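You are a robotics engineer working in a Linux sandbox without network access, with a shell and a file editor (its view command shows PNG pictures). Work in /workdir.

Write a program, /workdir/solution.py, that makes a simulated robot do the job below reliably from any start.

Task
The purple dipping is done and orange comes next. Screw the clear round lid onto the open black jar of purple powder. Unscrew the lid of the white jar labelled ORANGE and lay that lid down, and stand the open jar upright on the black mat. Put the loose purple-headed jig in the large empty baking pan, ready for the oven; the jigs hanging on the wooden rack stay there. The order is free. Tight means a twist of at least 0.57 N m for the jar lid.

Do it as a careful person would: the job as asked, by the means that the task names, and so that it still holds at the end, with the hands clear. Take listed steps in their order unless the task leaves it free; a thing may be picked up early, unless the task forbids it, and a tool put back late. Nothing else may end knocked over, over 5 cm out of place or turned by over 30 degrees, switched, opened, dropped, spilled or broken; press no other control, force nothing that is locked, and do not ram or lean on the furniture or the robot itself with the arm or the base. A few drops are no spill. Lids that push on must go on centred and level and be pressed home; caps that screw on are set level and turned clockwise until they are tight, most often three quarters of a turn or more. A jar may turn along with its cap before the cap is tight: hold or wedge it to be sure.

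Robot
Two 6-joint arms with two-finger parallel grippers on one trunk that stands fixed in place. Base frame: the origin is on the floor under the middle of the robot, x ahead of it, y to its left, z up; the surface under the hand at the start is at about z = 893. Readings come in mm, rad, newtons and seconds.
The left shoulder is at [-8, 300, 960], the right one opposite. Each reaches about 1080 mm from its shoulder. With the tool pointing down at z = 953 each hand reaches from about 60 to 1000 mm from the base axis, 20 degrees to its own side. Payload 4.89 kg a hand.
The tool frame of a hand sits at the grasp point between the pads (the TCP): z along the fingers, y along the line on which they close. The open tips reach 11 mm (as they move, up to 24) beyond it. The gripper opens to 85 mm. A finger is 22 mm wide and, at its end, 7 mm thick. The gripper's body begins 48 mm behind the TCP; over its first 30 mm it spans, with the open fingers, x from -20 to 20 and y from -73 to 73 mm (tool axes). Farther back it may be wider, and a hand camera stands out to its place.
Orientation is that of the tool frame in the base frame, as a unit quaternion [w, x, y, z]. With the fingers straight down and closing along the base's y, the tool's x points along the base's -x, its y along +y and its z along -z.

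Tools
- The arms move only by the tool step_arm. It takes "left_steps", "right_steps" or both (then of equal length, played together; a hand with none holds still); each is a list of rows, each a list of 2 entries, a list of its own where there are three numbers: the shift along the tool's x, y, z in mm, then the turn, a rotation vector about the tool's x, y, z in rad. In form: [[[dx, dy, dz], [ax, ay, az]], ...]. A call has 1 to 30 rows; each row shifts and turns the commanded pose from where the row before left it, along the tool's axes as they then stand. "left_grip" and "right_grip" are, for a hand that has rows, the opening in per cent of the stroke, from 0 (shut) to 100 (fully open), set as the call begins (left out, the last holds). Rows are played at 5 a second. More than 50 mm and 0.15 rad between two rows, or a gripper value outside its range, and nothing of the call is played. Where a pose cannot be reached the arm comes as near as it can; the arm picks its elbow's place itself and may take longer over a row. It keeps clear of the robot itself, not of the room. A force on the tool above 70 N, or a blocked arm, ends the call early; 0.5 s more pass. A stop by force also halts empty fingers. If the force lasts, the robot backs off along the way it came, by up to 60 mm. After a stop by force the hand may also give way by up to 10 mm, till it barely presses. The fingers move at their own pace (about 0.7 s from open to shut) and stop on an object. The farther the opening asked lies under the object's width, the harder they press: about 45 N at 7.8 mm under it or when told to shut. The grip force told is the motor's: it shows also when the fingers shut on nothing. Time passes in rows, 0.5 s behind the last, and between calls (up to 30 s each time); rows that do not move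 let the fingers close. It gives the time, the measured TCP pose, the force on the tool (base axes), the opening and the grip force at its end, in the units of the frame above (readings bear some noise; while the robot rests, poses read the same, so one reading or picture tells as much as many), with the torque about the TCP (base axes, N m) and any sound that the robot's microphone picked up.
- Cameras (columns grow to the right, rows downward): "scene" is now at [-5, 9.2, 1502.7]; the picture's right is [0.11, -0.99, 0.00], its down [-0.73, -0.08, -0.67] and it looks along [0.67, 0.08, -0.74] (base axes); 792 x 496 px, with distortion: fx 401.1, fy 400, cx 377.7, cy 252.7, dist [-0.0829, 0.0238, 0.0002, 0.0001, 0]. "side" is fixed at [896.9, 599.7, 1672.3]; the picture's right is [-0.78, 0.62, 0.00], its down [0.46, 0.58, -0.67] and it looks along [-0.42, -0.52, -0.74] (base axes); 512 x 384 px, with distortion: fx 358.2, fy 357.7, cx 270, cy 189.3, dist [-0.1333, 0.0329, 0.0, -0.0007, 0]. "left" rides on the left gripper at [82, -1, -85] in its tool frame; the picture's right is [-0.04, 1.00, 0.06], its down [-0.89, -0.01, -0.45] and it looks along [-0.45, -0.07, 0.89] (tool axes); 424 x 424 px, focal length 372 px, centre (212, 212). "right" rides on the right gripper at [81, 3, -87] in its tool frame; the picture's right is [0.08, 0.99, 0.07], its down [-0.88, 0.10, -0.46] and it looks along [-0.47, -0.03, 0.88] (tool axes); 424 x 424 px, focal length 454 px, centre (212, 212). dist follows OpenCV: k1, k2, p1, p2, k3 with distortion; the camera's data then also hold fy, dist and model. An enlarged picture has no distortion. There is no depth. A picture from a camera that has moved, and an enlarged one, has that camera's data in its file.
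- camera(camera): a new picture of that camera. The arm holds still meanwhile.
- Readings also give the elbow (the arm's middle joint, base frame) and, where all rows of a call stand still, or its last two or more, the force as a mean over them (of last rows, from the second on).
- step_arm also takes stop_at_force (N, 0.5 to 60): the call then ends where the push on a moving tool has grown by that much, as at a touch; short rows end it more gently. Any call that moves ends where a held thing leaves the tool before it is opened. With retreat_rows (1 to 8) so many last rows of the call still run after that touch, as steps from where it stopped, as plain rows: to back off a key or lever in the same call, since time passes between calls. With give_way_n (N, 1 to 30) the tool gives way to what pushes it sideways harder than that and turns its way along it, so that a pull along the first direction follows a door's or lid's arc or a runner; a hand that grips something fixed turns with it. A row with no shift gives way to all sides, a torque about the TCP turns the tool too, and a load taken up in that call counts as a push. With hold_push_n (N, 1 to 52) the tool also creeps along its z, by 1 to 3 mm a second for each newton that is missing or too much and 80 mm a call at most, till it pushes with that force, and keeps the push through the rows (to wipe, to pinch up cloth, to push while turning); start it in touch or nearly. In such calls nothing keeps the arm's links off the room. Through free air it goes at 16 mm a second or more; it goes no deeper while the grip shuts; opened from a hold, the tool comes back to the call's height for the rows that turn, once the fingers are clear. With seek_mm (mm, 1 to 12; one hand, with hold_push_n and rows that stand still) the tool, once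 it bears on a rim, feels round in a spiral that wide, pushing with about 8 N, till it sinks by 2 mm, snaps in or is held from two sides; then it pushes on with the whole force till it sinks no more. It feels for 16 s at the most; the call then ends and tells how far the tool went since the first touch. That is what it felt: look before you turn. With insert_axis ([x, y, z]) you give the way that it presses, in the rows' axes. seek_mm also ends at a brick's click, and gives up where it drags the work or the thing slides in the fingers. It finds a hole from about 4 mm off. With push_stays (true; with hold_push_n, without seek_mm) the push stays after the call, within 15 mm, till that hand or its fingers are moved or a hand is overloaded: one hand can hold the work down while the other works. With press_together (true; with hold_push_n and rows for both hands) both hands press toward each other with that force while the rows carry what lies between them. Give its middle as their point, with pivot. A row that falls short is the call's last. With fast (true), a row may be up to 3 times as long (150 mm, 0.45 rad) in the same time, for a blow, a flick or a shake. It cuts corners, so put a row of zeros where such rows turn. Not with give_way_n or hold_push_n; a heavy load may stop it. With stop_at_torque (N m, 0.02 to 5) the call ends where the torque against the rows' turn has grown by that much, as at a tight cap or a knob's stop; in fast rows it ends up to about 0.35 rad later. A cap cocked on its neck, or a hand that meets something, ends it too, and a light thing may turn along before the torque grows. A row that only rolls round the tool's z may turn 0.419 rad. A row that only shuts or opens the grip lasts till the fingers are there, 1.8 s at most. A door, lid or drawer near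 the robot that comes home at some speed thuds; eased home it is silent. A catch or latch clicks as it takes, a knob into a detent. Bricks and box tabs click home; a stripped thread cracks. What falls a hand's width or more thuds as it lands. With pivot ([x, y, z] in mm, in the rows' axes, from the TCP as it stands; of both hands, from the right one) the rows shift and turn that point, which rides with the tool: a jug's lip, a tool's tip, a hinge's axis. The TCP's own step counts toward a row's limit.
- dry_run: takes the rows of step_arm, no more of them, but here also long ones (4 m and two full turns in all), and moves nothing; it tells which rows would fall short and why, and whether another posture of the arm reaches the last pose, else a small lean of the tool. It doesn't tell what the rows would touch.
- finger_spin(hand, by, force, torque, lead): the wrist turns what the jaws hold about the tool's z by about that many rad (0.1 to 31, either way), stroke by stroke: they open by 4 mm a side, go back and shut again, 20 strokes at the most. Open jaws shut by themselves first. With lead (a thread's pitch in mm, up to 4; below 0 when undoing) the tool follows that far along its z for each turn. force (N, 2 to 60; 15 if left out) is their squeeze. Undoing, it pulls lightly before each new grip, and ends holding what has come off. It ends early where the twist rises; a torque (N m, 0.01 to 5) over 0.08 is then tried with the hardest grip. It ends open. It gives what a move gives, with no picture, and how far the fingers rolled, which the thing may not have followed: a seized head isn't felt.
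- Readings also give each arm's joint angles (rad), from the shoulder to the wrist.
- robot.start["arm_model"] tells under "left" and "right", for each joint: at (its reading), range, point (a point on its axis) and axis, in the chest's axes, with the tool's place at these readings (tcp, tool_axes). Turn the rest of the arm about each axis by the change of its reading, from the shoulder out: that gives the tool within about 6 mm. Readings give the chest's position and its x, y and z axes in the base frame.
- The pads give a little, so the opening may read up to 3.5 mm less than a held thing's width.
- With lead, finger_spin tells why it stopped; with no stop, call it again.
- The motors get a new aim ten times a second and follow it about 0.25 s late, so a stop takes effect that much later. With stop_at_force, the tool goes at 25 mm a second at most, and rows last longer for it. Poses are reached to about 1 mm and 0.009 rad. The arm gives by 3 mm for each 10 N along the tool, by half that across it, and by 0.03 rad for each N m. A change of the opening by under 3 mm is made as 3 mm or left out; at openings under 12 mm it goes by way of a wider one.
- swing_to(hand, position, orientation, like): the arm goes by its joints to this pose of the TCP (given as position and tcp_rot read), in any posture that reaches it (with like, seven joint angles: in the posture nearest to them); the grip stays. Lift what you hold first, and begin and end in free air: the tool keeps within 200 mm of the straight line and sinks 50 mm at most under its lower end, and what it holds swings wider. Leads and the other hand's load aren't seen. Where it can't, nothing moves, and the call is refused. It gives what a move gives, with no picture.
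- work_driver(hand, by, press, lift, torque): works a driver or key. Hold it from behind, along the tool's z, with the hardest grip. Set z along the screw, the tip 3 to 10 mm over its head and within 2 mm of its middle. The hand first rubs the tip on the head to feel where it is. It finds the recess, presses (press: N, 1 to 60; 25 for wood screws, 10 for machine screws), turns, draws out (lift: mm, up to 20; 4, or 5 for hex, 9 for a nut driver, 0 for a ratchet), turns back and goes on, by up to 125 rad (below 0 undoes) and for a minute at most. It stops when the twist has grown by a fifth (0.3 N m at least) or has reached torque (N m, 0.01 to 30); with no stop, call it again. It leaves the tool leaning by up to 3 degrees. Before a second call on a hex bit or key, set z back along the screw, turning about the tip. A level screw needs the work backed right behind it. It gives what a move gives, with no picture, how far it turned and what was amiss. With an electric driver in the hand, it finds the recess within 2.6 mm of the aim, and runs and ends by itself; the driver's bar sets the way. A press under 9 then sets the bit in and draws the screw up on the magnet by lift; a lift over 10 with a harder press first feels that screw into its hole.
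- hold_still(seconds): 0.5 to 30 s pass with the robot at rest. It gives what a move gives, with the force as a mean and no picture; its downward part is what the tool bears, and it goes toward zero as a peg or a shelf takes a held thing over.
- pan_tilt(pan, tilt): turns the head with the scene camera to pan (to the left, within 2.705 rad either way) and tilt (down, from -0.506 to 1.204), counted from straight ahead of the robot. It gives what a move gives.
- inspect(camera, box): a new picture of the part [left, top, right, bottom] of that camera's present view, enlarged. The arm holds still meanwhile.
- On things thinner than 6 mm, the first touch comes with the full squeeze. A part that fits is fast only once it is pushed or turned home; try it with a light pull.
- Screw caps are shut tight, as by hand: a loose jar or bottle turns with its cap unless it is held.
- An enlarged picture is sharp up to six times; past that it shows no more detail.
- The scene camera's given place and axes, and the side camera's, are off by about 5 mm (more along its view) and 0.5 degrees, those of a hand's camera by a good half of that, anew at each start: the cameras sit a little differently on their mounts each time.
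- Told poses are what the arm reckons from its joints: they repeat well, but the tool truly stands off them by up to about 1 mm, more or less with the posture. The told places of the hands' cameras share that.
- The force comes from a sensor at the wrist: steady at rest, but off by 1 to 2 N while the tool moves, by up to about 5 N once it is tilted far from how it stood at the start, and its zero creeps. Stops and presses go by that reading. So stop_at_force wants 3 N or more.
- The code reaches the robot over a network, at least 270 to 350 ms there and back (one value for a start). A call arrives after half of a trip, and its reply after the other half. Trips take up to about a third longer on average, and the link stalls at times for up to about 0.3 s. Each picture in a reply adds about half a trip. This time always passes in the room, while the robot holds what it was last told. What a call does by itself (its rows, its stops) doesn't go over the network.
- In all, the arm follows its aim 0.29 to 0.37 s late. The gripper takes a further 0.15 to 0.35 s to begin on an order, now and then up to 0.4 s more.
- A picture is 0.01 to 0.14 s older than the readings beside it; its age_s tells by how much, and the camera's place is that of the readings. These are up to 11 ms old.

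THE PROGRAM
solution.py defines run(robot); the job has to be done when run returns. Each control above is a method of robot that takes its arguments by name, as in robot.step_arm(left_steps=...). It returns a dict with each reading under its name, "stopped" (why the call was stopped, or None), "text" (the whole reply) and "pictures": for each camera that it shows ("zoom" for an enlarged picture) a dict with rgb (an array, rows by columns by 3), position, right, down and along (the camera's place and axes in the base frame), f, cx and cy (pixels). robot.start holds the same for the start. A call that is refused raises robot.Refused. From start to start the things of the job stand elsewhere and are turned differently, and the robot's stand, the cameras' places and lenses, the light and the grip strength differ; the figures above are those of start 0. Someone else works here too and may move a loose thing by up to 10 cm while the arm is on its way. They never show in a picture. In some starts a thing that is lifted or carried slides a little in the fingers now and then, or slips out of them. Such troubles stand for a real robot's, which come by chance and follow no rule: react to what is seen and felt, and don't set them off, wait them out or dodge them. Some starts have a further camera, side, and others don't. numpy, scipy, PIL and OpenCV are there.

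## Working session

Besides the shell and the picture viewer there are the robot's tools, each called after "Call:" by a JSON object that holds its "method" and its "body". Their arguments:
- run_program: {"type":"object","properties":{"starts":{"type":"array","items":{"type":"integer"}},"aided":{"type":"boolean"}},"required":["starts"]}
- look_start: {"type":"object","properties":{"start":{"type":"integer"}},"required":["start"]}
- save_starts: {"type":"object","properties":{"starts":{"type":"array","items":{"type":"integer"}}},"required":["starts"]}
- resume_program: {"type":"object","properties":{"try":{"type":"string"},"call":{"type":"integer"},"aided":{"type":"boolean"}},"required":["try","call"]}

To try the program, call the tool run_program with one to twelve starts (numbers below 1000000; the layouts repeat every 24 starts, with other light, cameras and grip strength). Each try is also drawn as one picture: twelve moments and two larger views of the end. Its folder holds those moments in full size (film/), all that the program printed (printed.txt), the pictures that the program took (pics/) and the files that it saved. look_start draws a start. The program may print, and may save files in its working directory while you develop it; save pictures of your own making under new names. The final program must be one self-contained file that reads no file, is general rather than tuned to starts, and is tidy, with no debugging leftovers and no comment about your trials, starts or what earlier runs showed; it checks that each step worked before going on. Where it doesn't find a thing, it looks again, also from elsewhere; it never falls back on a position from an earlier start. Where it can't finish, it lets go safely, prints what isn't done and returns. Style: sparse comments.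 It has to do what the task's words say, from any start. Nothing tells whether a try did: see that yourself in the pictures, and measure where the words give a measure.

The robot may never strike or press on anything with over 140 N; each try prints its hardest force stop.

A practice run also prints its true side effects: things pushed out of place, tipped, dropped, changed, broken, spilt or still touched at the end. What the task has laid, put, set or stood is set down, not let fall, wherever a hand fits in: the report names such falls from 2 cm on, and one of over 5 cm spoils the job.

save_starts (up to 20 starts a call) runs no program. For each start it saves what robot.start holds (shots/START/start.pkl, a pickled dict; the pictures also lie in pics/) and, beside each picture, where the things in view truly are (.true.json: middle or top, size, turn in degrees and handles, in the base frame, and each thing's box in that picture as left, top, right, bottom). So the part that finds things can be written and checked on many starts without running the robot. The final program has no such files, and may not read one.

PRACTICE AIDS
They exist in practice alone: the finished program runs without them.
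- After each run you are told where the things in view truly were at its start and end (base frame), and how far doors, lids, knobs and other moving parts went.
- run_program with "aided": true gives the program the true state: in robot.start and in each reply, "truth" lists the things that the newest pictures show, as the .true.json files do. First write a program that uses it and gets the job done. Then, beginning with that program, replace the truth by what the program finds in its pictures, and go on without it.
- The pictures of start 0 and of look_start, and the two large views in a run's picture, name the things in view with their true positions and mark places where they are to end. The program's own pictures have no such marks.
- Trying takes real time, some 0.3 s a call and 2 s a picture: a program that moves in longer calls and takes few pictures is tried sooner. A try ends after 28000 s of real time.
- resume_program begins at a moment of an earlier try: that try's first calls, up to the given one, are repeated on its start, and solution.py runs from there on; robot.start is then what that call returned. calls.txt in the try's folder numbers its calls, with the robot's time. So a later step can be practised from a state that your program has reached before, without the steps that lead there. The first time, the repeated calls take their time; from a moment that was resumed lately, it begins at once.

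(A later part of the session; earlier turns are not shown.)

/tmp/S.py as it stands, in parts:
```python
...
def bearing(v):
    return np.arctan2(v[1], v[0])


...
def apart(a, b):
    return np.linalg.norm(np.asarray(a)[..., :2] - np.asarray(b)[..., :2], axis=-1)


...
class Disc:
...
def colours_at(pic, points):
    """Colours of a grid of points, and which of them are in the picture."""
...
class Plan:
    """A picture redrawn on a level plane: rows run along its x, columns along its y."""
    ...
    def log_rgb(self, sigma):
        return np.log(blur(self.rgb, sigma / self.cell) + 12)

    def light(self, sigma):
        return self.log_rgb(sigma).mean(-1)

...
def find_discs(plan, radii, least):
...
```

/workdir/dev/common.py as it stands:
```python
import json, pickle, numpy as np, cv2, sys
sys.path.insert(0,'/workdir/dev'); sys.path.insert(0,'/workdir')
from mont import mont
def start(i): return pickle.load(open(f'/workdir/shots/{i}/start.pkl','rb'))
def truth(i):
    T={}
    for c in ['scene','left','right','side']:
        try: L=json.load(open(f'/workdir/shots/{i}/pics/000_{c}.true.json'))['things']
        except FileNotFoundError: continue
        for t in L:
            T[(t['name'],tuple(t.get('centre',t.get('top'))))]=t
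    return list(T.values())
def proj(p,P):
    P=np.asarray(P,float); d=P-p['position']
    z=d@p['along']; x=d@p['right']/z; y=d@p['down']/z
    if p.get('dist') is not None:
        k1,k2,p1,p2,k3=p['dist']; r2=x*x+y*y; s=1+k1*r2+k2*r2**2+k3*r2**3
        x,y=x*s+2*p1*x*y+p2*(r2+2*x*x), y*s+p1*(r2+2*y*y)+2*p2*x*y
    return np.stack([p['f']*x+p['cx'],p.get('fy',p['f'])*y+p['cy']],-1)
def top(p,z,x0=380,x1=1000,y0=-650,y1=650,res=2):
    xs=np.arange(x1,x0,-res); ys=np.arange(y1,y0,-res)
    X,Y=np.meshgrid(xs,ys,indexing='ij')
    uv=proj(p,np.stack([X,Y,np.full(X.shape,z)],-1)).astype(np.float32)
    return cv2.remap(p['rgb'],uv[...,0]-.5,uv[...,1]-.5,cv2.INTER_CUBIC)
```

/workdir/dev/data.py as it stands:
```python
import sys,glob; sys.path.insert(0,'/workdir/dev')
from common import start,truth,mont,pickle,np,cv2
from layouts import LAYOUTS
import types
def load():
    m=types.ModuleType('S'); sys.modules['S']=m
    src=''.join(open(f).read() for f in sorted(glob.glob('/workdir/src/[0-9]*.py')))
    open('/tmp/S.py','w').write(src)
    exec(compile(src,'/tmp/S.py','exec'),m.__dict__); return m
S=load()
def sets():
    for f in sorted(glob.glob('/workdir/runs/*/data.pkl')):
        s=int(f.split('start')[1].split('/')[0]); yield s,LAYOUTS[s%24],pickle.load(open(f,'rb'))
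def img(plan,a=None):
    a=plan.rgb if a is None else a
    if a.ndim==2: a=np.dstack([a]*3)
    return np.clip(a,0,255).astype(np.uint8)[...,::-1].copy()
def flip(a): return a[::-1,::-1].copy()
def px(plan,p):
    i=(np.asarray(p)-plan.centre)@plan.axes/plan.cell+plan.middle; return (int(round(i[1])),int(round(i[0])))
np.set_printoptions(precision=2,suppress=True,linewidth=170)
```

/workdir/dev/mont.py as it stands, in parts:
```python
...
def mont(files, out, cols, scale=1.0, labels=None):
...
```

View /workdir/start0/pics/000_scene.png

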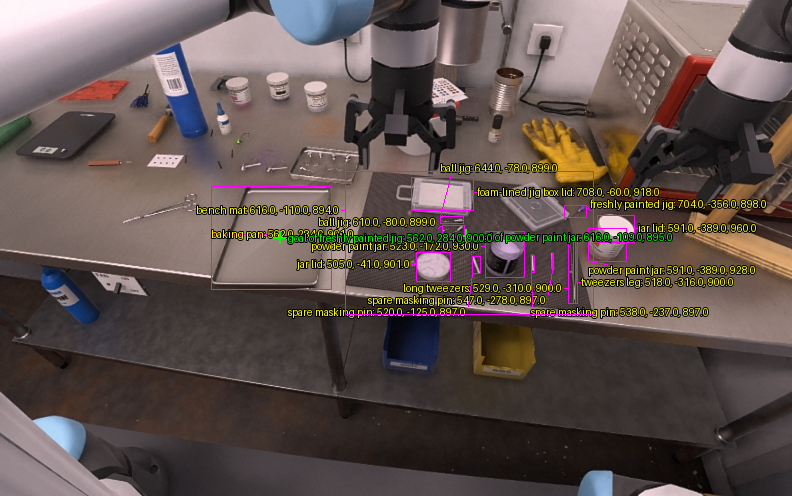

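View /workdir/view/a.png

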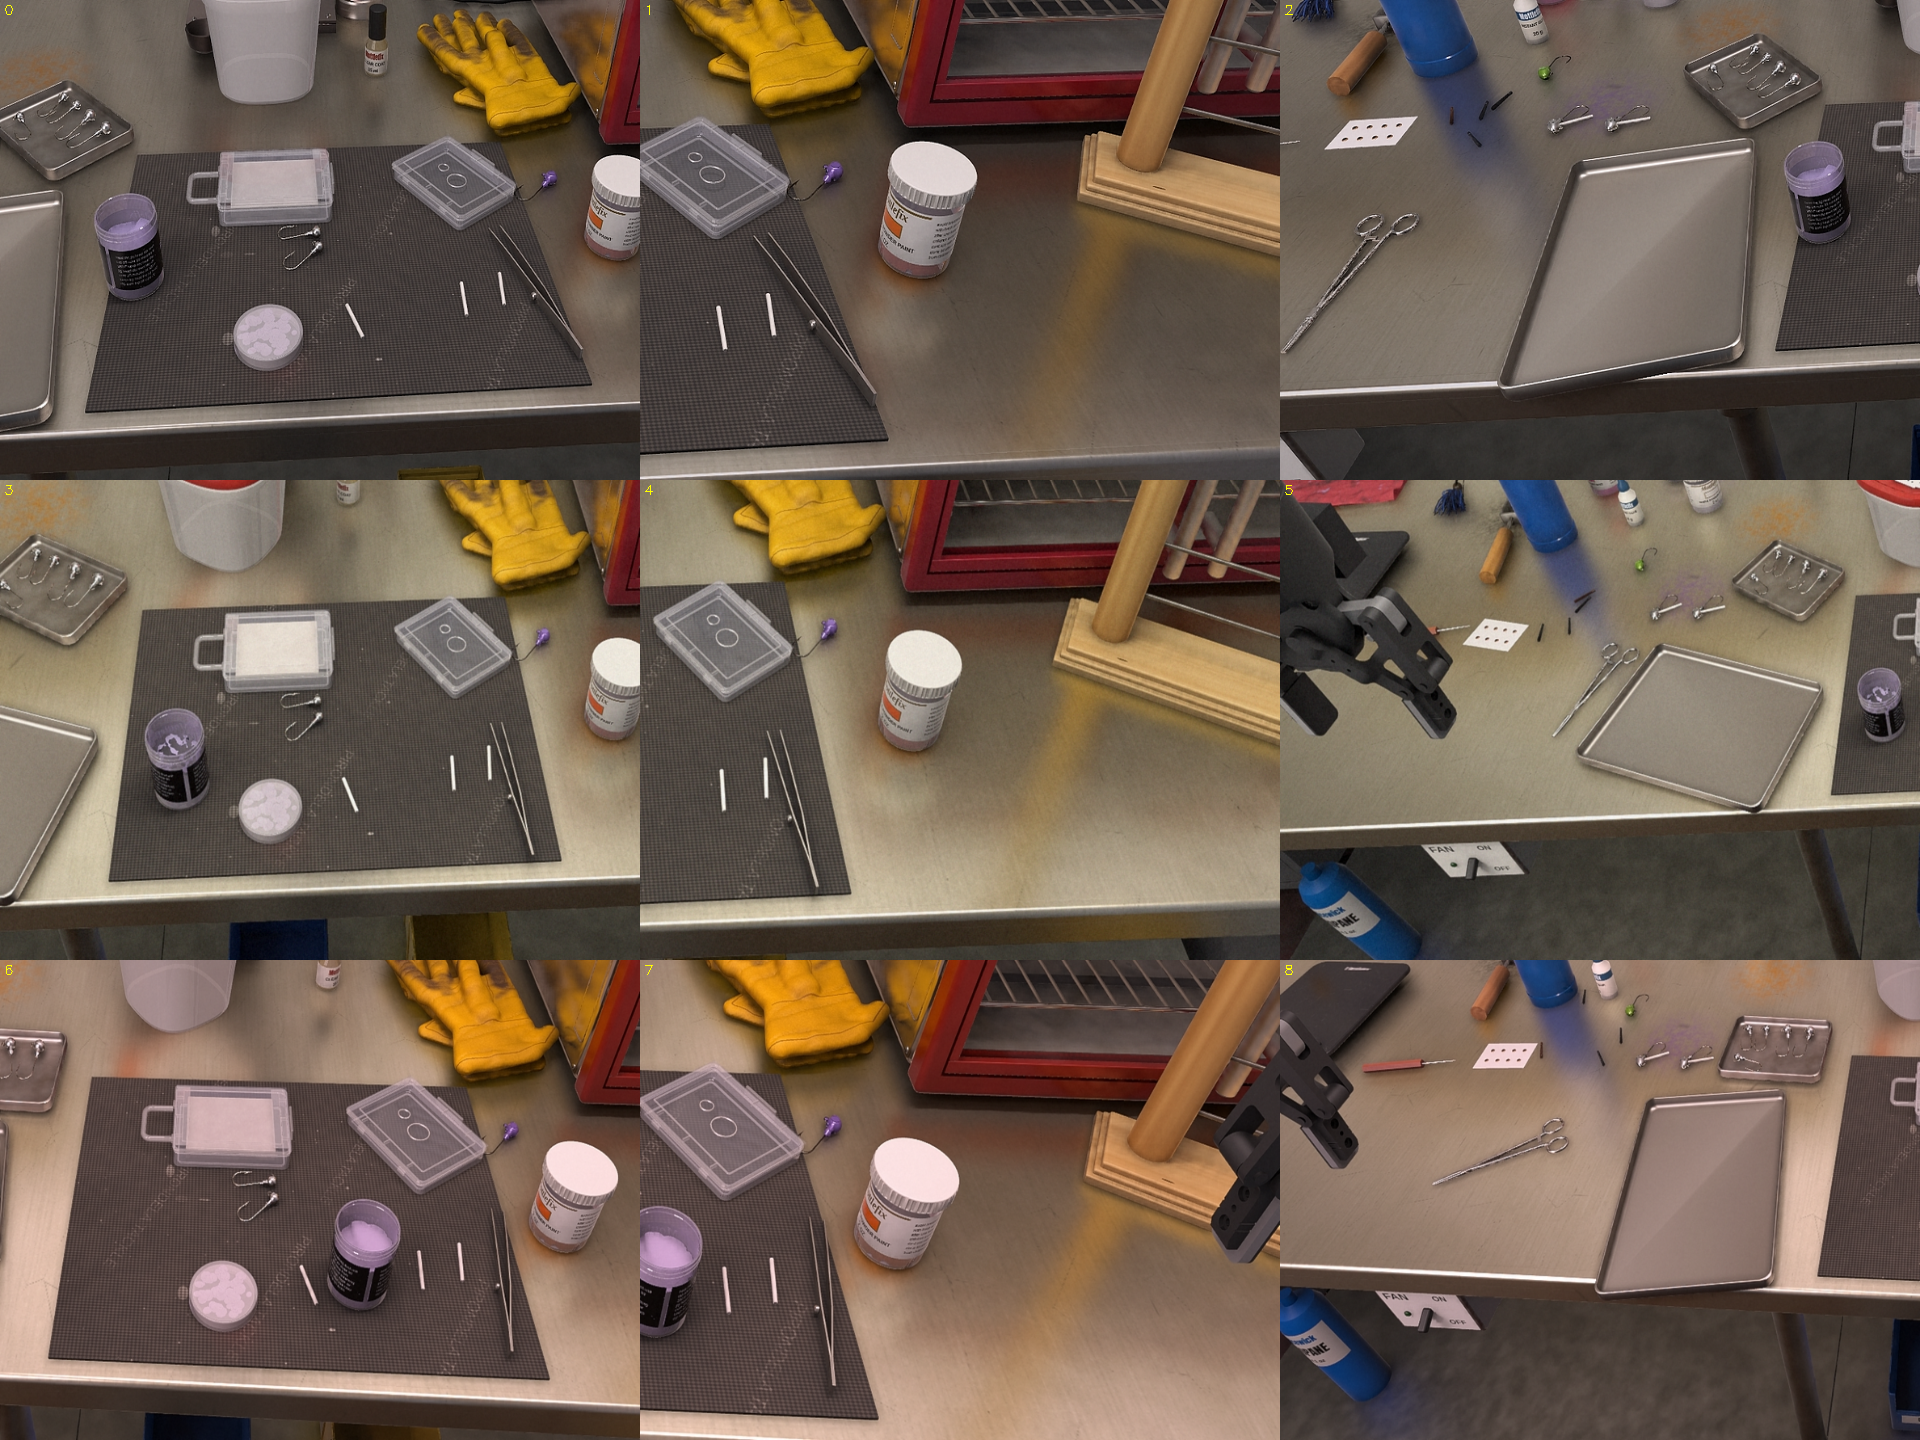

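```bash
cd /workdir && cat > /tmp/t1.py <<'E'
import sys,time; sys.path.insert(0,'/workdir/dev')
from data import *
def feats(pic,d):
    rgb=np.log(pic['rgb'][::4,::4].reshape(-1,3)+12.0); neutral=np.median(rgb-rgb.mean(-1,keepdims=True),0); level=np.median(rgb.mean(-1))
    pl=S.Plan(pic,d.centre,d.radius,1.0); ins=S.apart(pl.points,d.centre)<0.85*d.radius
    L=pl.log_rgb(0.8)-neutral
    c=L[ins]; light=c.mean(-1)
    rough=np.abs(pl.light(.8)-pl.light(2.5))[S.apart(pl.points,d.centre)<0.7*d.radius].mean()
    a=S.bearing(pic['position']-d.centre)+np.linspace(-80,80,41)*S.DEG
    P=d.centre+0.9*d.radius*np.c_[np.cos(a),np.sin(a),0*a][:,None]-np.arange(16,54,1.5)[:,None]*S.UP
    w,seen=S.colours_at(pic,P); w=np.log(w+12)-neutral
    return dict(pur=np.median(c[:,2]-c[:,1]),red=np.median(c[:,0]-c[:,1]),light=np.median(light)-level,abs=np.exp(np.median(light))-12,rough=rough*10,wall=np.median(w.mean(-1))-np.median(light),orange=np.mean((w[...,0]-w[...,2]>.9)&(w[...,0]-w[...,1]>.4)))
for s,L,D in sets():
    z=L['mat'][2]
    for k in ('mat','rightside','pan'):
        pic=D[k]['pictures']['zoom']
        c=pic['position']+pic['along']*(z-pic['position'][2])/pic['along'][2]
        c=np.array(L['mat'])+{'mat':[0,0,0],'rightside':[10,-280,0],'pan':[-60,420,0]}[k]
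        t=time.time(); plan=S.Plan(pic,[c[0],c[1],z+40],(260,360),1.3)
        ds=S.find_discs(plan,np.arange(24,39,1.0),0.5); t=time.time()-t
        for d in ds:
            name='-'
            for n in ('lid','black','white'):
                T=np.array(L[n]); q=pic['position']+(d.centre-pic['position'])*(T[2]-pic['position'][2])/(d.centre[2]-pic['position'][2])
                if S.apart(q,T)<22: name=n+str((q-T)[:2].round())
            k2=(z+66-pic['position'][2])/(d.centre[2]-pic['position'][2]); e=S.Disc(pic['position']+(d.centre-pic['position'])*k2,d.radius*k2)
            print(s,k[:3],'%-18s'%name,'sc %.2f r %.0f'%(d.score,d.radius),' '.join('%s %.2f'%kv for kv in feats(pic,e).items()))
print(t)
E
python3 /tmp/t1.py | sort -k3,3.3 -s | awk '{print}' | sort -t' ' -k3.1,3.3 -s
```

```text
0.29799938201904297
100 mat -                  sc 0.69 r 30 pur 0.27 red 0.03 light 0.49 abs 130.25 rough 0.31 wall -1.09 orange 0.00
100 mat -                  sc 0.63 r 27 pur 0.09 red -0.03 light -0.75 abs 29.04 rough 2.48 wall 0.49 orange 0.00
100 mat -                  sc 0.60 r 24 pur 0.04 red -0.00 light -0.17 abs 61.40 rough 0.86 wall 0.01 orange 0.00
100 mat -                  sc 0.60 r 24 pur -1.17 red 0.21 light 0.00 abs 75.07 rough 0.81 wall 0.29 orange 0.00
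100 mat -                  sc 0.60 r 25 pur 0.29 red 0.03 light 0.52 abs 133.95 rough 0.35 wall -1.05 orange 0.00
100 mat -                  sc 0.56 r 28 pur 0.09 red -0.04 light 0.16 abs 89.71 rough 0.60 wall 0.02 orange 0.00
100 mat -                  sc 0.55 r 27 pur 0.05 red -0.04 light 0.58 abs 143.50 rough 0.60 wall -0.43 orange 0.00
100 mat -                  sc 0.51 r 28 pur 0.08 red -0.04 light 0.17 abs 91.39 rough 0.40 wall -0.32 orange 0.00
100 rig -                  sc 0.59 r 27 pur 0.11 red -0.08 light 0.59 abs 144.84 rough 0.53 wall -0.43 orange 0.00
100 rig -                  sc 0.58 r 24 pur -1.14 red 0.18 light 0.00 abs 75.55 rough 0.75 wall 0.32 orange 0.00
100 rig -                  sc 0.54 r 29 pur 0.15 red -0.08 light 0.17 abs 90.91 rough 0.55 wall 0.02 orange 0.00
100 rig -                  sc 0.52 r 28 pur 0.14 red -0.08 light 0.18 abs 92.49 rough 0.40 wall -0.32 orange 0.00
100 pan -                  sc 0.68 r 30 pur 0.29 red 0.04 light 0.30 abs 129.10 rough 0.29 wall -1.00 orange 0.00
100 pan -                  sc 0.64 r 28 pur 0.10 red -0.03 light -0.97 abs 27.70 rough 2.55 wall 0.53 orange 0.00
100 pan -                  sc 0.59 r 25 pur 0.30 red 0.04 light 0.33 abs 133.43 rough 0.34 wall -1.03 orange 0.00
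100 pan -                  sc 0.57 r 24 pur 0.05 red 0.01 light -0.36 abs 61.42 rough 0.83 wall 0.01 orange 0.00
100 pan -                  sc 0.52 r 35 pur 0.57 red -0.60 light -0.49 abs 52.15 rough 0.35 wall 0.20 orange 0.00
100 pan -                  sc 0.50 r 27 pur 0.08 red -0.03 light 0.77 abs 213.83 rough 0.72 wall -0.78 orange 0.00
100 pan -                  sc 0.50 r 25 pur 0.55 red -0.52 light -0.56 abs 48.10 rough 0.17 wall 0.25 orange 0.00
101 mat -                  sc 0.79 r 24 pur 0.23 red 0.05 light 0.66 abs 164.70 rough 0.20 wall -1.41 orange 0.00
101 mat -                  sc 0.63 r 26 pur 0.09 red 0.01 light -0.71 abs 32.84 rough 2.39 wall 0.47 orange 0.00
101 mat -                  sc 0.62 r 28 pur 0.03 red -0.03 light 0.56 abs 148.82 rough 0.45 wall -0.25 orange 0.00
101 mat -                  sc 0.62 r 24 pur 0.02 red 0.01 light -0.21 abs 62.03 rough 0.76 wall 0.05 orange 0.00
101 mat -                  sc 0.61 r 24 pur -0.89 red 0.17 light 0.19 abs 98.92 rough 0.49 wall 0.23 orange 0.00
101 mat -                  sc 0.56 r 27 pur 0.06 red -0.03 light 0.15 abs 94.63 rough 0.38 wall 0.05 orange 0.00
101 rig -                  sc 0.72 r 24 pur 0.27 red 0.04 light 0.55 abs 163.46 rough 0.20 wall -1.40 orange 0.00
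101 rig -                  sc 0.63 r 28 pur 0.06 red -0.04 light 0.47 abs 149.24 rough 0.46 wall -0.26 orange 0.00
101 rig -                  sc 0.59 r 24 pur -0.85 red 0.16 light 0.09 abs 99.14 rough 0.57 wall 0.25 orange 0.00
101 rig -                  sc 0.56 r 27 pur 0.06 red -0.04 light 0.38 abs 135.89 rough 0.53 wall -0.09 orange 0.00
101 rig -                  sc 0.54 r 27 pur 0.09 red -0.04 light 0.05 abs 94.18 rough 0.37 wall 0.03 orange 0.00
101 rig -                  sc 0.50 r 31 pur 0.09 red -0.04 light 0.05 abs 94.47 rough 0.50 wall 0.05 orange 0.00
101 pan -                  sc 0.60 r 24 pur 0.03 red 0.03 light -0.47 abs 60.98 rough 0.74 wall 0.06 orange 0.00
102 mat -                  sc 0.60 r 27 pur 0.09 red -0.03 light 0.36 abs 127.07 rough 0.46 wall 0.01 orange 0.00
102 mat -                  sc 0.53 r 24 pur 0.05 red 0.01 light -0.25 abs 63.68 rough 0.99 wall 0.34 orange 0.00
102 mat -                  sc 0.51 r 34 pur 0.10 red -0.02 light 0.14 abs 99.40 rough 0.44 wall -0.23 orange 0.00
102 mat -                  sc 0.50 r 28 pur -0.00 red 0.01 light -0.01 abs 84.30 rough 0.65 wall 0.06 orange 0.00
102 mat -                  sc 0.50 r 29 pur 0.10 red -0.02 light 0.15 abs 100.23 rough 0.28 wall -0.42 orange 0.00
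102 rig -                  sc 0.60 r 26 pur 0.15 red -0.04 light 0.40 abs 131.92 rough 0.55 wall -0.13 orange 0.00
102 rig -                  sc 0.58 r 27 pur 0.14 red -0.04 light 0.33 abs 122.45 rough 0.44 wall 0.04 orange 0.00
102 rig -                  sc 0.51 r 32 pur 0.16 red -0.02 light 0.15 abs 99.66 rough 0.32 wall -0.42 orange 0.00
102 pan -                  sc 0.56 r 34 pur 0.64 red -0.55 light -0.62 abs 52.78 rough 0.32 wall 0.41 orange 0.00
102 pan -                  sc 0.50 r 37 pur 0.01 red 0.03 light -0.21 abs 85.23 rough 0.52 wall 0.03 orange 0.00
103 mat -                  sc 0.60 r 29 pur 0.03 red -0.04 light 0.36 abs 110.18 rough 0.42 wall 0.02 orange 0.00
103 mat -                  sc 0.52 r 24 pur 0.03 red -0.02 light -0.20 abs 57.53 rough 0.86 wall 0.02 orange 0.00
103 mat -                  sc 0.51 r 24 pur -0.01 red -0.02 light 0.11 abs 82.81 rough 0.78 wall -0.06 orange 0.00
103 mat -                  sc 0.51 r 32 pur 0.07 red -0.05 light 0.14 abs 85.67 rough 0.40 wall -0.03 orange 0.00
103 mat -                  sc 0.50 r 32 pur 0.07 red -0.05 light 0.11 abs 83.58 rough 0.35 wall -0.36 orange 0.00
103 rig -                  sc 0.59 r 29 pur 0.06 red -0.08 light 0.29 abs 109.82 rough 0.44 wall 0.04 orange 0.00
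103 rig -                  sc 0.55 r 25 pur 0.02 red -0.04 light -0.95 abs 23.20 rough 0.80 wall 0.29 orange 0.02
103 rig -                  sc 0.52 r 25 pur -0.01 red 0.46 light -0.87 abs 26.16 rough 1.06 wall 0.22 orange 0.00
103 rig -                  sc 0.52 r 24 pur 0.03 red -0.05 light -0.89 abs 25.42 rough 0.79 wall 0.37 orange 0.01
103 rig -                  sc 0.52 r 31 pur 0.09 red -0.09 light 0.07 abs 85.72 rough 0.40 wall -0.02 orange 0.00
103 rig -                  sc 0.51 r 31 pur 0.09 red -0.09 light 0.04 abs 83.21 rough 0.36 wall -0.34 orange 0.00
103 pan -                  sc 0.53 r 29 pur 0.52 red -0.67 light -0.50 abs 44.66 rough 0.37 wall 0.40 orange 0.00
103 pan -                  sc 0.52 r 24 pur 0.06 red -0.04 light 0.73 abs 182.36 rough 0.44 wall -0.47 orange 0.00
104 mat -                  sc 0.56 r 24 pur 0.06 red -0.01 light -0.18 abs 74.73 rough 0.85 wall 0.02 orange 0.00
104 mat -                  sc 0.55 r 26 pur 0.07 red -0.03 light 0.35 abs 134.40 rough 0.51 wall -0.04 orange 0.00
104 mat -                  sc 0.54 r 38 pur 0.11 red -0.04 light 0.18 abs 112.33 rough 0.41 wall -0.37 orange 0.00
104 mat -                  sc 0.53 r 29 pur 0.12 red -0.05 light 0.18 abs 111.71 rough 0.43 wall -0.01 orange 0.00
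104 mat -                  sc 0.53 r 26 pur 0.14 red 0.01 light -0.84 abs 32.71 rough 2.93 wall 0.59 orange 0.00
104 rig -                  sc 0.58 r 25 pur 0.08 red 0.48 light -0.72 abs 39.27 rough 1.02 wall 0.13 orange 0.00
104 rig -                  sc 0.56 r 28 pur 0.13 red -0.06 light 0.27 abs 125.25 rough 0.49 wall 0.03 orange 0.00
104 rig -                  sc 0.53 r 38 pur 0.18 red -0.08 light 0.16 abs 111.39 rough 0.40 wall -0.37 orange 0.00
104 rig -                  sc 0.52 r 29 pur 0.18 red -0.08 light 0.16 abs 110.72 rough 0.40 wall -0.01 orange 0.00
104 pan -                  sc 0.53 r 24 pur 0.16 red 0.02 light -1.03 abs 30.52 rough 2.86 wall 0.63 orange 0.00
104 pan -                  sc 0.51 r 25 pur 0.10 red -0.03 light 0.67 abs 221.86 rough 0.44 wall -0.53 orange 0.00
105 mat -                  sc 0.72 r 24 pur 0.27 red 0.05 light 0.51 abs 148.31 rough 0.22 wall -1.27 orange 0.00
105 mat -                  sc 0.58 r 24 pur 0.01 red -0.03 light -0.21 abs 65.88 rough 0.75 wall 0.07 orange 0.00
105 mat -                  sc 0.55 r 24 pur -1.21 red 0.15 light -0.04 abs 80.09 rough 0.81 wall 0.36 orange 0.00
105 mat -                  sc 0.55 r 25 pur -0.04 red -0.01 light 0.17 abs 102.24 rough 0.69 wall -0.06 orange 0.00
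105 mat -                  sc 0.54 r 28 pur 0.09 red 0.02 light -0.85 abs 29.07 rough 2.17 wall 0.52 orange 0.00
105 mat -                  sc 0.53 r 27 pur 0.08 red -0.00 light -0.99 abs 23.89 rough 2.01 wall 0.72 orange 0.00
105 rig -                  sc 0.60 r 27 pur -0.03 red -0.05 light -0.89 abs 27.33 rough 0.90 wall 0.41 orange 0.00
105 rig -                  sc 0.59 r 27 pur 0.04 red -0.10 light 0.38 abs 127.94 rough 0.67 wall -0.11 orange 0.00
105 rig -                  sc 0.57 r 25 pur -0.01 red -0.07 light -0.64 abs 38.26 rough 0.76 wall 0.49 orange 0.00
105 rig -                  sc 0.55 r 26 pur -0.09 red 0.31 light -0.64 abs 38.58 rough 1.20 wall -0.05 orange 0.00
105 rig -                  sc 0.55 r 25 pur 0.00 red -0.08 light -0.55 abs 43.14 rough 0.65 wall 0.40 orange 0.00
105 rig -                  sc 0.55 r 24 pur 0.02 red -0.09 light -0.51 abs 45.18 rough 0.59 wall 0.35 orange 0.00
105 rig -                  sc 0.53 r 26 pur -0.01 red -0.07 light -0.68 abs 36.34 rough 0.73 wall 0.41 orange 0.00
105 rig -                  sc 0.52 r 24 pur -1.18 red 0.10 light -0.03 abs 80.73 rough 0.77 wall 0.38 orange 0.00
105 rig -                  sc 0.52 r 25 pur -0.02 red -0.07 light -0.67 abs 36.95 rough 0.76 wall 0.50 orange 0.00
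105 rig -                  sc 0.51 r 31 pur 0.09 red -0.11 light 0.17 abs 101.42 rough 0.34 wall -0.37 orange 0.00
105 rig -                  sc 0.50 r 26 pur -0.02 red -0.07 light -0.79 abs 31.28 rough 0.88 wall 0.42 orange 0.00
105 pan -                  sc 0.57 r 26 pur -0.05 red -0.01 light 0.04 abs 97.89 rough 0.68 wall 0.04 orange 0.00
105 pan -                  sc 0.51 r 26 pur 0.05 red -0.05 light 0.76 abs 214.28 rough 0.69 wall -0.70 orange 0.00
105 pan -                  sc 0.50 r 26 pur 0.05 red -0.05 light 0.76 abs 214.63 rough 0.70 wall -0.71 orange 0.00
106 mat -                  sc 0.72 r 29 pur 0.28 red 0.04 light 0.46 abs 152.03 rough 0.27 wall -1.12 orange 0.00
106 mat -                  sc 0.59 r 26 pur 0.08 red -0.00 light -0.76 abs 36.22 rough 2.39 wall 0.56 orange 0.00
106 mat -                  sc 0.56 r 24 pur 0.01 red 0.01 light -0.16 abs 75.81 rough 0.69 wall -0.02 orange 0.00
106 mat -                  sc 0.55 r 31 pur 0.04 red -0.03 light 0.36 abs 135.86 rough 0.52 wall -0.14 orange 0.00
106 mat -                  sc 0.54 r 24 pur -1.28 red 0.13 light -0.02 abs 88.88 rough 0.75 wall 0.34 orange 0.00
106 mat -                  sc 0.52 r 32 pur 0.09 red -0.04 light 0.22 abs 116.21 rough 0.34 wall -0.35 orange 0.00
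106 rig -                  sc 0.59 r 27 pur -0.03 red -0.04 light -0.72 abs 35.85 rough 0.84 wall 0.28 orange 0.11
106 rig -                  sc 0.57 r 31 pur 0.07 red -0.05 light 0.45 abs 142.65 rough 0.56 wall -0.15 orange 0.00
106 rig -                  sc 0.55 r 27 pur -0.01 red -0.04 light -0.51 abs 46.90 rough 0.68 wall 0.35 orange 0.11
106 rig -                  sc 0.54 r 24 pur -1.22 red 0.11 light 0.05 abs 91.12 rough 0.75 wall 0.37 orange 0.00
106 rig -                  sc 0.53 r 27 pur -0.01 red -0.04 light -0.59 abs 42.25 rough 0.81 wall 0.30 orange 0.14
106 pan -                  sc 0.73 r 29 pur 0.28 red 0.06 light 0.46 abs 154.50 rough 0.26 wall -1.14 orange 0.00
106 pan -                  sc 0.59 r 28 pur 0.09 red 0.02 light -0.83 abs 33.63 rough 2.27 wall 0.62 orange 0.00
106 pan -                  sc 0.51 r 26 pur 0.07 red -0.02 light 0.84 abs 229.62 rough 0.45 wall -0.71 orange 0.00
106 pan -                  sc 0.51 r 26 pur 0.07 red -0.02 light 0.84 abs 230.08 rough 0.45 wall -0.72 orange 0.00
107 mat -                  sc 0.62 r 26 pur 0.03 red -0.03 light 0.38 abs 149.73 rough 0.68 wall -0.03 orange 0.00
107 mat -                  sc 0.55 r 24 pur 0.04 red -0.00 light -0.21 abs 78.11 rough 0.90 wall 0.05 orange 0.00
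107 mat -                  sc 0.53 r 26 pur 0.09 red 0.01 light -0.87 abs 34.64 rough 2.09 wall 0.60 orange 0.00
107 mat -                  sc 0.50 r 24 pur -0.02 red 0.00 light 0.21 abs 125.11 rough 0.64 wall -0.10 orange 0.00
107 rig -                  sc 0.61 r 26 pur 0.08 red -0.06 light 0.34 abs 150.39 rough 0.67 wall -0.02 orange 0.00
107 rig -                  sc 0.60 r 24 pur 0.01 red -0.03 light -0.87 abs 36.58 rough 0.85 wall 0.32 orange 0.02
107 rig -                  sc 0.54 r 25 pur 0.04 red -0.04 light -0.54 abs 55.44 rough 0.59 wall 0.31 orange 0.00
107 rig -                  sc 0.54 r 24 pur 0.02 red -0.04 light -0.65 abs 48.20 rough 0.64 wall 0.40 orange 0.00
107 rig -                  sc 0.51 r 24 pur 0.03 red -0.04 light -0.74 abs 43.29 rough 0.85 wall 0.40 orange 0.00
107 rig -                  sc 0.50 r 24 pur 0.02 red -0.04 light -0.64 abs 48.97 rough 0.65 wall 0.40 orange 0.00
107 pan -                  sc 0.51 r 25 pur -0.01 red 0.02 light 0.10 abs 121.03 rough 0.66 wall -0.06 orange 0.00
107 pan -                  sc 0.51 r 36 pur -0.01 red 0.02 light 0.13 abs 124.17 rough 0.41 wall 0.02 orange 0.00
107 pan -                  sc 0.51 r 28 pur -0.01 red 0.02 light 0.10 abs 120.19 rough 0.56 wall 0.09 orange 0.00
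107 pan -                  sc 0.51 r 24 pur 0.07 red -0.02 light 0.74 abs 239.44 rough 0.65 wall -0.53 orange 0.00
96 mat -                  sc 0.62 r 24 pur -1.12 red 0.24 light -0.04 abs 81.15 rough 0.70 wall 0.57 orange 0.00
96 mat -                  sc 0.59 r 32 pur 0.07 red -0.03 light 0.36 abs 126.46 rough 0.57 wall 0.02 orange 0.00
96 mat -                  sc 0.58 r 24 pur 0.04 red 0.00 light -0.19 abs 67.76 rough 0.72 wall 0.06 orange 0.00
96 mat -                  sc 0.53 r 24 pur 0.12 red -0.00 light -0.61 abs 40.65 rough 2.01 wall 0.37 orange 0.00
96 mat -                  sc 0.52 r 25 pur -1.30 red 0.23 light -0.13 abs 72.59 rough 0.53 wall 0.02 orange 0.00
96 mat -                  sc 0.51 r 34 pur 0.10 red -0.04 light 0.21 abs 107.35 rough 0.40 wall -0.02 orange 0.00
96 mat -                  sc 0.51 r 34 pur 0.11 red -0.04 light 0.21 abs 107.50 rough 0.28 wall -0.37 orange 0.00
96 rig -                  sc 0.60 r 24 pur -1.05 red 0.22 light -0.13 abs 81.04 rough 0.67 wall 0.59 orange 0.00
96 rig -                  sc 0.58 r 32 pur 0.14 red -0.05 light 0.29 abs 129.25 rough 0.58 wall 0.01 orange 0.00
96 pan -                  sc 0.55 r 24 pur 0.06 red 0.03 light -0.42 abs 66.65 rough 0.70 wall 0.06 orange 0.00
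97 mat -                  sc 0.84 r 24 pur 0.28 red 0.03 light 0.69 abs 173.28 rough 0.21 wall -1.39 orange 0.00
97 mat -                  sc 0.58 r 24 pur -0.02 red -0.02 light -0.17 abs 67.10 rough 0.74 wall 0.07 orange 0.00
97 mat -                  sc 0.57 r 27 pur 0.01 red -0.05 light 0.50 abs 142.60 rough 0.59 wall -0.33 orange 0.00
97 mat -                  sc 0.56 r 24 pur -1.24 red 0.17 light -0.01 abs 80.71 rough 0.79 wall 0.39 orange 0.00
97 mat -                  sc 0.54 r 25 pur 0.06 red -0.02 light -0.61 abs 38.79 rough 1.61 wall 0.68 orange 0.00
97 mat -                  sc 0.54 r 27 pur 0.08 red -0.01 light -0.57 abs 41.04 rough 1.54 wall 0.29 orange 0.00
97 rig -                  sc 0.84 r 24 pur 0.28 red -0.01 light 0.70 abs 176.22 rough 0.21 wall -1.37 orange 0.00
97 rig -                  sc 0.60 r 27 pur 0.01 red -0.10 light 0.52 abs 146.16 rough 0.62 wall -0.34 orange 0.00
97 rig -                  sc 0.56 r 24 pur -1.23 red 0.13 light 0.01 abs 82.50 rough 0.77 wall 0.39 orange 0.00
97 rig -                  sc 0.54 r 24 pur -0.03 red -0.07 light -0.69 abs 34.89 rough 0.83 wall 0.20 orange 0.08
97 rig -                  sc 0.53 r 25 pur 0.07 red -0.06 light -0.58 abs 40.57 rough 1.71 wall 0.68 orange 0.00
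97 rig -                  sc 0.53 r 26 pur -0.02 red -0.08 light -0.59 abs 40.19 rough 0.72 wall 0.23 orange 0.12
97 rig -                  sc 0.52 r 24 pur -0.04 red -0.09 light -0.44 abs 48.23 rough 0.58 wall 0.34 orange 0.00
97 rig -                  sc 0.51 r 24 pur -0.02 red -0.08 light -0.55 abs 41.90 rough 0.69 wall 0.31 orange 0.01
97 rig -                  sc 0.51 r 32 pur 0.03 red -0.10 light 0.24 abs 106.84 rough 0.39 wall -0.03 orange 0.00
97 pan -                  sc 0.51 r 24 pur -0.05 red -0.02 light -0.22 abs 65.19 rough 0.50 wall 0.07 orange 0.00
98 mat -                  sc 0.61 r 25 pur 0.07 red -0.03 light -0.59 abs 40.20 rough 1.68 wall 0.63 orange 0.00
98 mat -                  sc 0.59 r 28 pur 0.01 red -0.07 light 0.53 abs 148.96 rough 0.44 wall -0.15 orange 0.00
98 mat -                  sc 0.54 r 25 pur -0.00 red -0.03 light -0.07 abs 75.64 rough 0.81 wall -0.05 orange 0.00
98 mat -                  sc 0.52 r 28 pur 0.03 red -0.07 light 0.09 abs 91.56 rough 0.57 wall 0.03 orange 0.00
98 mat -                  sc 0.50 r 29 pur 0.03 red -0.07 light 0.11 abs 92.92 rough 0.39 wall -0.29 orange 0.00
98 rig -                  sc 0.59 r 28 pur 0.01 red -0.14 light 0.44 abs 151.55 rough 0.44 wall -0.16 orange 0.00
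98 rig -                  sc 0.50 r 29 pur 0.03 red -0.13 light 0.01 abs 94.12 rough 0.39 wall -0.29 orange 0.00
99 mat -                  sc 0.62 r 29 pur 0.03 red -0.04 light 0.51 abs 152.40 rough 0.50 wall -0.31 orange 0.00
99 mat -                  sc 0.60 r 24 pur -0.97 red 0.18 light 0.08 abs 95.35 rough 0.67 wall 0.33 orange 0.00
99 mat -                  sc 0.58 r 28 pur 0.02 red -0.03 light 0.33 abs 125.82 rough 0.58 wall -0.06 orange 0.00
99 mat -                  sc 0.56 r 24 pur 0.02 red 0.01 light -0.18 abs 70.29 rough 0.73 wall 0.05 orange 0.00
99 mat -                  sc 0.55 r 29 pur 0.11 red 0.02 light -0.49 abs 48.64 rough 1.87 wall 0.53 orange 0.00
99 rig -                  sc 0.64 r 28 pur 0.05 red -0.04 light 0.53 abs 159.17 rough 0.45 wall -0.32 orange 0.00
99 rig -                  sc 0.60 r 24 pur -0.91 red 0.17 light 0.09 abs 97.63 rough 0.71 wall 0.36 orange 0.00
99 rig -                  sc 0.54 r 26 pur 0.04 red -0.03 light -0.68 abs 38.98 rough 0.68 wall 0.16 orange 0.06
99 rig -                  sc 0.53 r 24 pur 0.05 red -0.03 light -0.57 abs 44.95 rough 0.58 wall 0.37 orange 0.00
99 rig -                  sc 0.52 r 25 pur 0.04 red -0.02 light -0.52 abs 47.61 rough 0.54 wall 0.36 orange 0.00
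99 rig -                  sc 0.52 r 25 pur 0.04 red -0.03 light -0.55 abs 46.16 rough 0.57 wall 0.35 orange 0.00
99 rig -                  sc 0.52 r 28 pur 0.04 red -0.02 light -0.60 abs 42.96 rough 0.65 wall 0.22 orange 0.02
99 rig -                  sc 0.51 r 27 pur 0.05 red -0.02 light -0.55 abs 46.14 rough 0.54 wall 0.28 orange 0.00
99 pan -                  sc 0.53 r 24 pur 0.02 red 0.04 light -0.21 abs 70.23 rough 0.68 wall 0.06 orange 0.00
100 mat black[-4. -2.]     sc 0.85 r 32 pur 0.23 red 0.03 light 0.34 abs 110.65 rough 0.18 wall -1.05 orange 0.00
100 pan black[-4. -1.]     sc 0.87 r 32 pur 0.25 red 0.04 light 0.15 abs 110.06 rough 0.17 wall -1.02 orange 0.00
101 mat black[5. 7.]       sc 0.90 r 32 pur 0.19 red 0.04 light 0.34 abs 115.95 rough 0.22 wall -1.09 orange 0.00
101 rig black[5. 7.]       sc 0.77 r 32 pur 0.22 red 0.03 light 0.24 abs 116.00 rough 0.20 wall -1.14 orange 0.00
102 mat black[9. 3.]       sc 0.80 r 27 pur 0.24 red 0.03 light 0.24 abs 111.11 rough 0.46 wall -1.05 orange 0.00
102 pan black[10.  3.]     sc 0.80 r 27 pur 0.25 red 0.05 light 0.01 abs 109.76 rough 0.43 wall -1.04 orange 0.00
103 mat black[1. 4.]       sc 0.78 r 29 pur 0.24 red 0.02 light 0.27 abs 99.93 rough 0.73 wall -0.99 orange 0.00
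104 mat black[13.  2.]     sc 0.79 r 27 pur 0.25 red 0.02 light 0.16 abs 109.59 rough 0.51 wall -0.96 orange 0.00
104 pan black[13.  2.]     sc 0.78 r 27 pur 0.26 red 0.04 light 0.00 abs 107.54 rough 0.49 wall -0.91 orange 0.00
105 mat black[-6.  0.]     sc 0.89 r 30 pur 0.22 red 0.02 light 0.25 abs 111.99 rough 0.23 wall -1.30 orange 0.00
106 mat black[-19.  -5.]   sc 0.88 r 30 pur 0.24 red 0.04 light 0.30 abs 128.11 rough 0.21 wall -0.98 orange 0.00
106 pan black[-19.  -5.]   sc 0.87 r 30 pur 0.24 red 0.06 light 0.30 abs 129.20 rough 0.22 wall -0.98 orange 0.00
107 mat black[3. 4.]       sc 0.84 r 27 pur 0.23 red 0.04 light 0.24 abs 129.78 rough 0.57 wall -1.28 orange 0.00
107 rig black[2. 2.]       sc 0.53 r 26 pur 0.28 red 0.01 light 0.22 abs 131.71 rough 0.49 wall -1.11 orange 0.00
96 mat black[4. 4.]       sc 0.92 r 31 pur 0.28 red 0.04 light 0.35 abs 124.54 rough 0.23 wall -1.02 orange 0.00
96 mat black[-16.  10.]   sc 0.82 r 25 pur 0.29 red 0.04 light 0.61 abs 166.30 rough 0.19 wall -1.30 orange 0.00
96 rig black[4. 3.]       sc 0.68 r 31 pur 0.36 red 0.02 light 0.27 abs 126.60 rough 0.24 wall -1.17 orange 0.00
96 rig black[-16.   9.]   sc 0.59 r 25 pur 0.36 red 0.02 light 0.54 abs 169.64 rough 0.19 wall -1.68 orange 0.00
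97 mat black[-3.  9.]     sc 0.93 r 30 pur 0.21 red 0.01 light 0.31 abs 115.12 rough 0.26 wall -1.02 orange 0.00
97 rig black[-2.  8.]     sc 0.92 r 30 pur 0.20 red -0.03 light 0.32 abs 116.97 rough 0.26 wall -1.00 orange 0.00
98 mat black[7. 6.]       sc 0.92 r 30 pur 0.20 red -0.01 light 0.34 abs 120.92 rough 0.23 wall -1.14 orange 0.00
98 mat black[-17.  10.]   sc 0.87 r 24 pur 0.20 red -0.01 light 0.62 abs 162.89 rough 0.21 wall -1.28 orange 0.00
98 rig black[7. 5.]       sc 0.57 r 29 pur 0.20 red -0.07 light 0.25 abs 123.75 rough 0.20 wall -1.01 orange 0.00
98 rig black[-18.  10.]   sc 0.51 r 24 pur 0.20 red -0.07 light 0.58 abs 176.96 rough 0.18 wall -1.32 orange 0.00
99 mat black[6. 6.]       sc 0.91 r 31 pur 0.25 red 0.05 light 0.35 abs 128.77 rough 0.26 wall -0.85 orange 0.00
99 mat black[-13.  13.]   sc 0.81 r 26 pur 0.26 red 0.06 light 0.64 abs 174.93 rough 0.20 wall -1.09 orange 0.00
100 mat lid[-7. -3.]       sc 0.98 r 31 pur 0.12 red -0.01 light 0.82 abs 184.84 rough 0.16 wall -0.95 orange 0.00
101 mat lid[6. 5.]         sc 0.99 r 31 pur 0.09 red -0.00 light 0.85 abs 200.96 rough 0.16 wall -1.00 orange 0.00
102 mat lid[6. 1.]         sc 0.99 r 27 pur 0.14 red -0.01 light 0.74 abs 191.66 rough 0.14 wall -0.98 orange 0.00
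103 mat lid[3. 4.]         sc 0.98 r 27 pur 0.11 red -0.02 light 0.76 abs 170.52 rough 0.16 wall -0.97 orange 0.00
104 mat lid[12.  2.]       sc 0.98 r 29 pur 0.14 red -0.01 light 0.71 abs 198.61 rough 0.13 wall -0.89 orange 0.00
105 mat lid[-6. -2.]       sc 0.98 r 30 pur 0.09 red -0.03 light 0.74 abs 190.17 rough 0.13 wall -0.93 orange 0.00
106 mat lid[-20.  -5.]     sc 0.99 r 30 pur 0.11 red -0.01 light 0.79 abs 216.32 rough 0.11 wall -0.93 orange 0.00
107 mat lid[0. 4.]         sc 0.99 r 27 pur 0.11 red -0.01 light 0.74 abs 221.74 rough 0.15 wall -0.94 orange 0.00
96 mat lid[1. 3.]         sc 0.99 r 31 pur 0.15 red -0.02 light 0.79 abs 201.31 rough 0.14 wall -0.94 orange 0.00
97 mat lid[-2.  6.]       sc 0.99 r 30 pur 0.09 red -0.03 light 0.82 abs 199.41 rough 0.15 wall -0.94 orange 0.00
98 mat lid[6. 5.]         sc 0.98 r 30 pur 0.08 red -0.04 light 0.74 abs 184.88 rough 0.14 wall -0.91 orange 0.00
99 mat lid[5. 5.]         sc 0.99 r 31 pur 0.10 red -0.01 light 0.84 abs 216.30 rough 0.17 wall -1.01 orange 0.00
100 mat white[-9. -2.]     sc 0.62 r 34 pur 0.05 red -0.04 light 0.95 abs 212.65 rough 0.02 wall -0.52 orange 0.04
100 rig white[-10.  -4.]   sc 0.99 r 35 pur 0.11 red -0.08 light 0.96 abs 214.92 rough 0.02 wall -0.53 orange 0.04
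101 mat white[ 2. 11.]     sc 0.98 r 35 pur 0.03 red -0.04 light 0.96 abs 227.59 rough 0.01 wall -0.50 orange 0.01
101 rig white[ 3. 12.]     sc 0.99 r 35 pur 0.06 red -0.05 light 0.86 abs 227.52 rough 0.01 wall -0.49 orange 0.01
102 mat white[ 6. -3.]     sc 0.99 r 30 pur 0.08 red -0.04 light 0.83 abs 211.00 rough 0.03 wall -0.50 orange 0.01
102 rig white[ 6. -4.]     sc 0.99 r 30 pur 0.14 red -0.04 light 0.84 abs 209.72 rough 0.02 wall -0.50 orange 0.00
103 mat white[4. 2.]       sc 0.99 r 30 pur 0.03 red -0.04 light 0.90 abs 197.96 rough 0.03 wall -0.54 orange 0.01
103 rig white[5. 2.]       sc 0.99 r 30 pur 0.05 red -0.08 light 0.84 abs 198.24 rough 0.03 wall -0.52 orange 0.00
104 mat white[14.  2.]     sc 0.67 r 31 pur 0.07 red -0.06 light 0.84 abs 228.57 rough 0.03 wall -0.58 orange 0.02
104 rig white[12.  1.]     sc 0.99 r 31 pur 0.14 red -0.09 light 0.83 abs 227.62 rough 0.03 wall -0.53 orange 0.02
105 mat white[-5.  6.]     sc 0.51 r 32 pur 0.01 red -0.06 light 0.88 abs 219.44 rough 0.01 wall -0.52 orange 0.05
105 rig white[-5.  3.]     sc 0.99 r 33 pur 0.03 red -0.11 light 0.89 abs 220.61 rough 0.01 wall -0.55 orange 0.04
106 mat white[-21.  -2.]   sc 0.99 r 34 pur 0.05 red -0.06 light 0.89 abs 239.37 rough 0.01 wall -0.54 orange 0.04
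106 rig white[-21.  -2.]   sc 0.98 r 33 pur 0.08 red -0.10 light 0.95 abs 243.02 rough 0.01 wall -0.49 orange 0.04
107 mat white[3. 4.]       sc 0.99 r 30 pur 0.03 red -0.04 light 0.86 abs 250.57 rough 0.01 wall -0.50 orange 0.04
107 rig white[4. 4.]       sc 0.98 r 30 pur 0.07 red -0.07 light 0.82 abs 251.41 rough 0.01 wall -0.49 orange 0.04
96 mat white[6. 3.]       sc 0.99 r 35 pur 0.08 red -0.07 light 0.92 abs 231.79 rough 0.01 wall -0.54 orange 0.04
96 rig white[7. 4.]       sc 0.99 r 35 pur 0.15 red -0.09 light 0.84 abs 233.22 rough 0.01 wall -0.56 orange 0.04
97 mat white[-7. 14.]     sc 0.73 r 33 pur 0.01 red -0.07 light 0.97 abs 233.18 rough 0.01 wall -0.57 orange 0.02
97 rig white[-7. 14.]     sc 0.99 r 33 pur 0.00 red -0.11 light 0.97 abs 236.72 rough 0.01 wall -0.53 orange 0.02
98 mat white[10.  7.]     sc 0.98 r 34 pur -0.00 red -0.08 light 0.88 abs 215.11 rough 0.02 wall -0.51 orange 0.01
98 rig white[9. 7.]       sc 0.98 r 34 pur -0.00 red -0.14 light 0.77 abs 216.67 rough 0.02 wall -0.48 orange 0.01
99 mat white[3. 8.]       sc 0.98 r 34 pur 0.08 red -0.06 light 0.93 abs 238.96 rough 0.01 wall -0.50 orange 0.01
99 rig white[3. 9.]       sc 0.98 r 34 pur 0.12 red -0.07 light 0.92 abs 240.00 rough 0.01 wall -0.45 orange 0.01
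```

```bash
cd /workdir && python3 - <<'E'
import sys; sys.path.insert(0,'dev')
from data import *
ims=[]
for s,L,D in sets():
    for r in D['jig']:
        pl=S.Plan(r['pictures']['right'],np.array(L['jig']),50,0.35)
        ims.append(flip(img(pl)))
mont(ims,'view/a.png',6,1)
E
```

```text
(no output)
```

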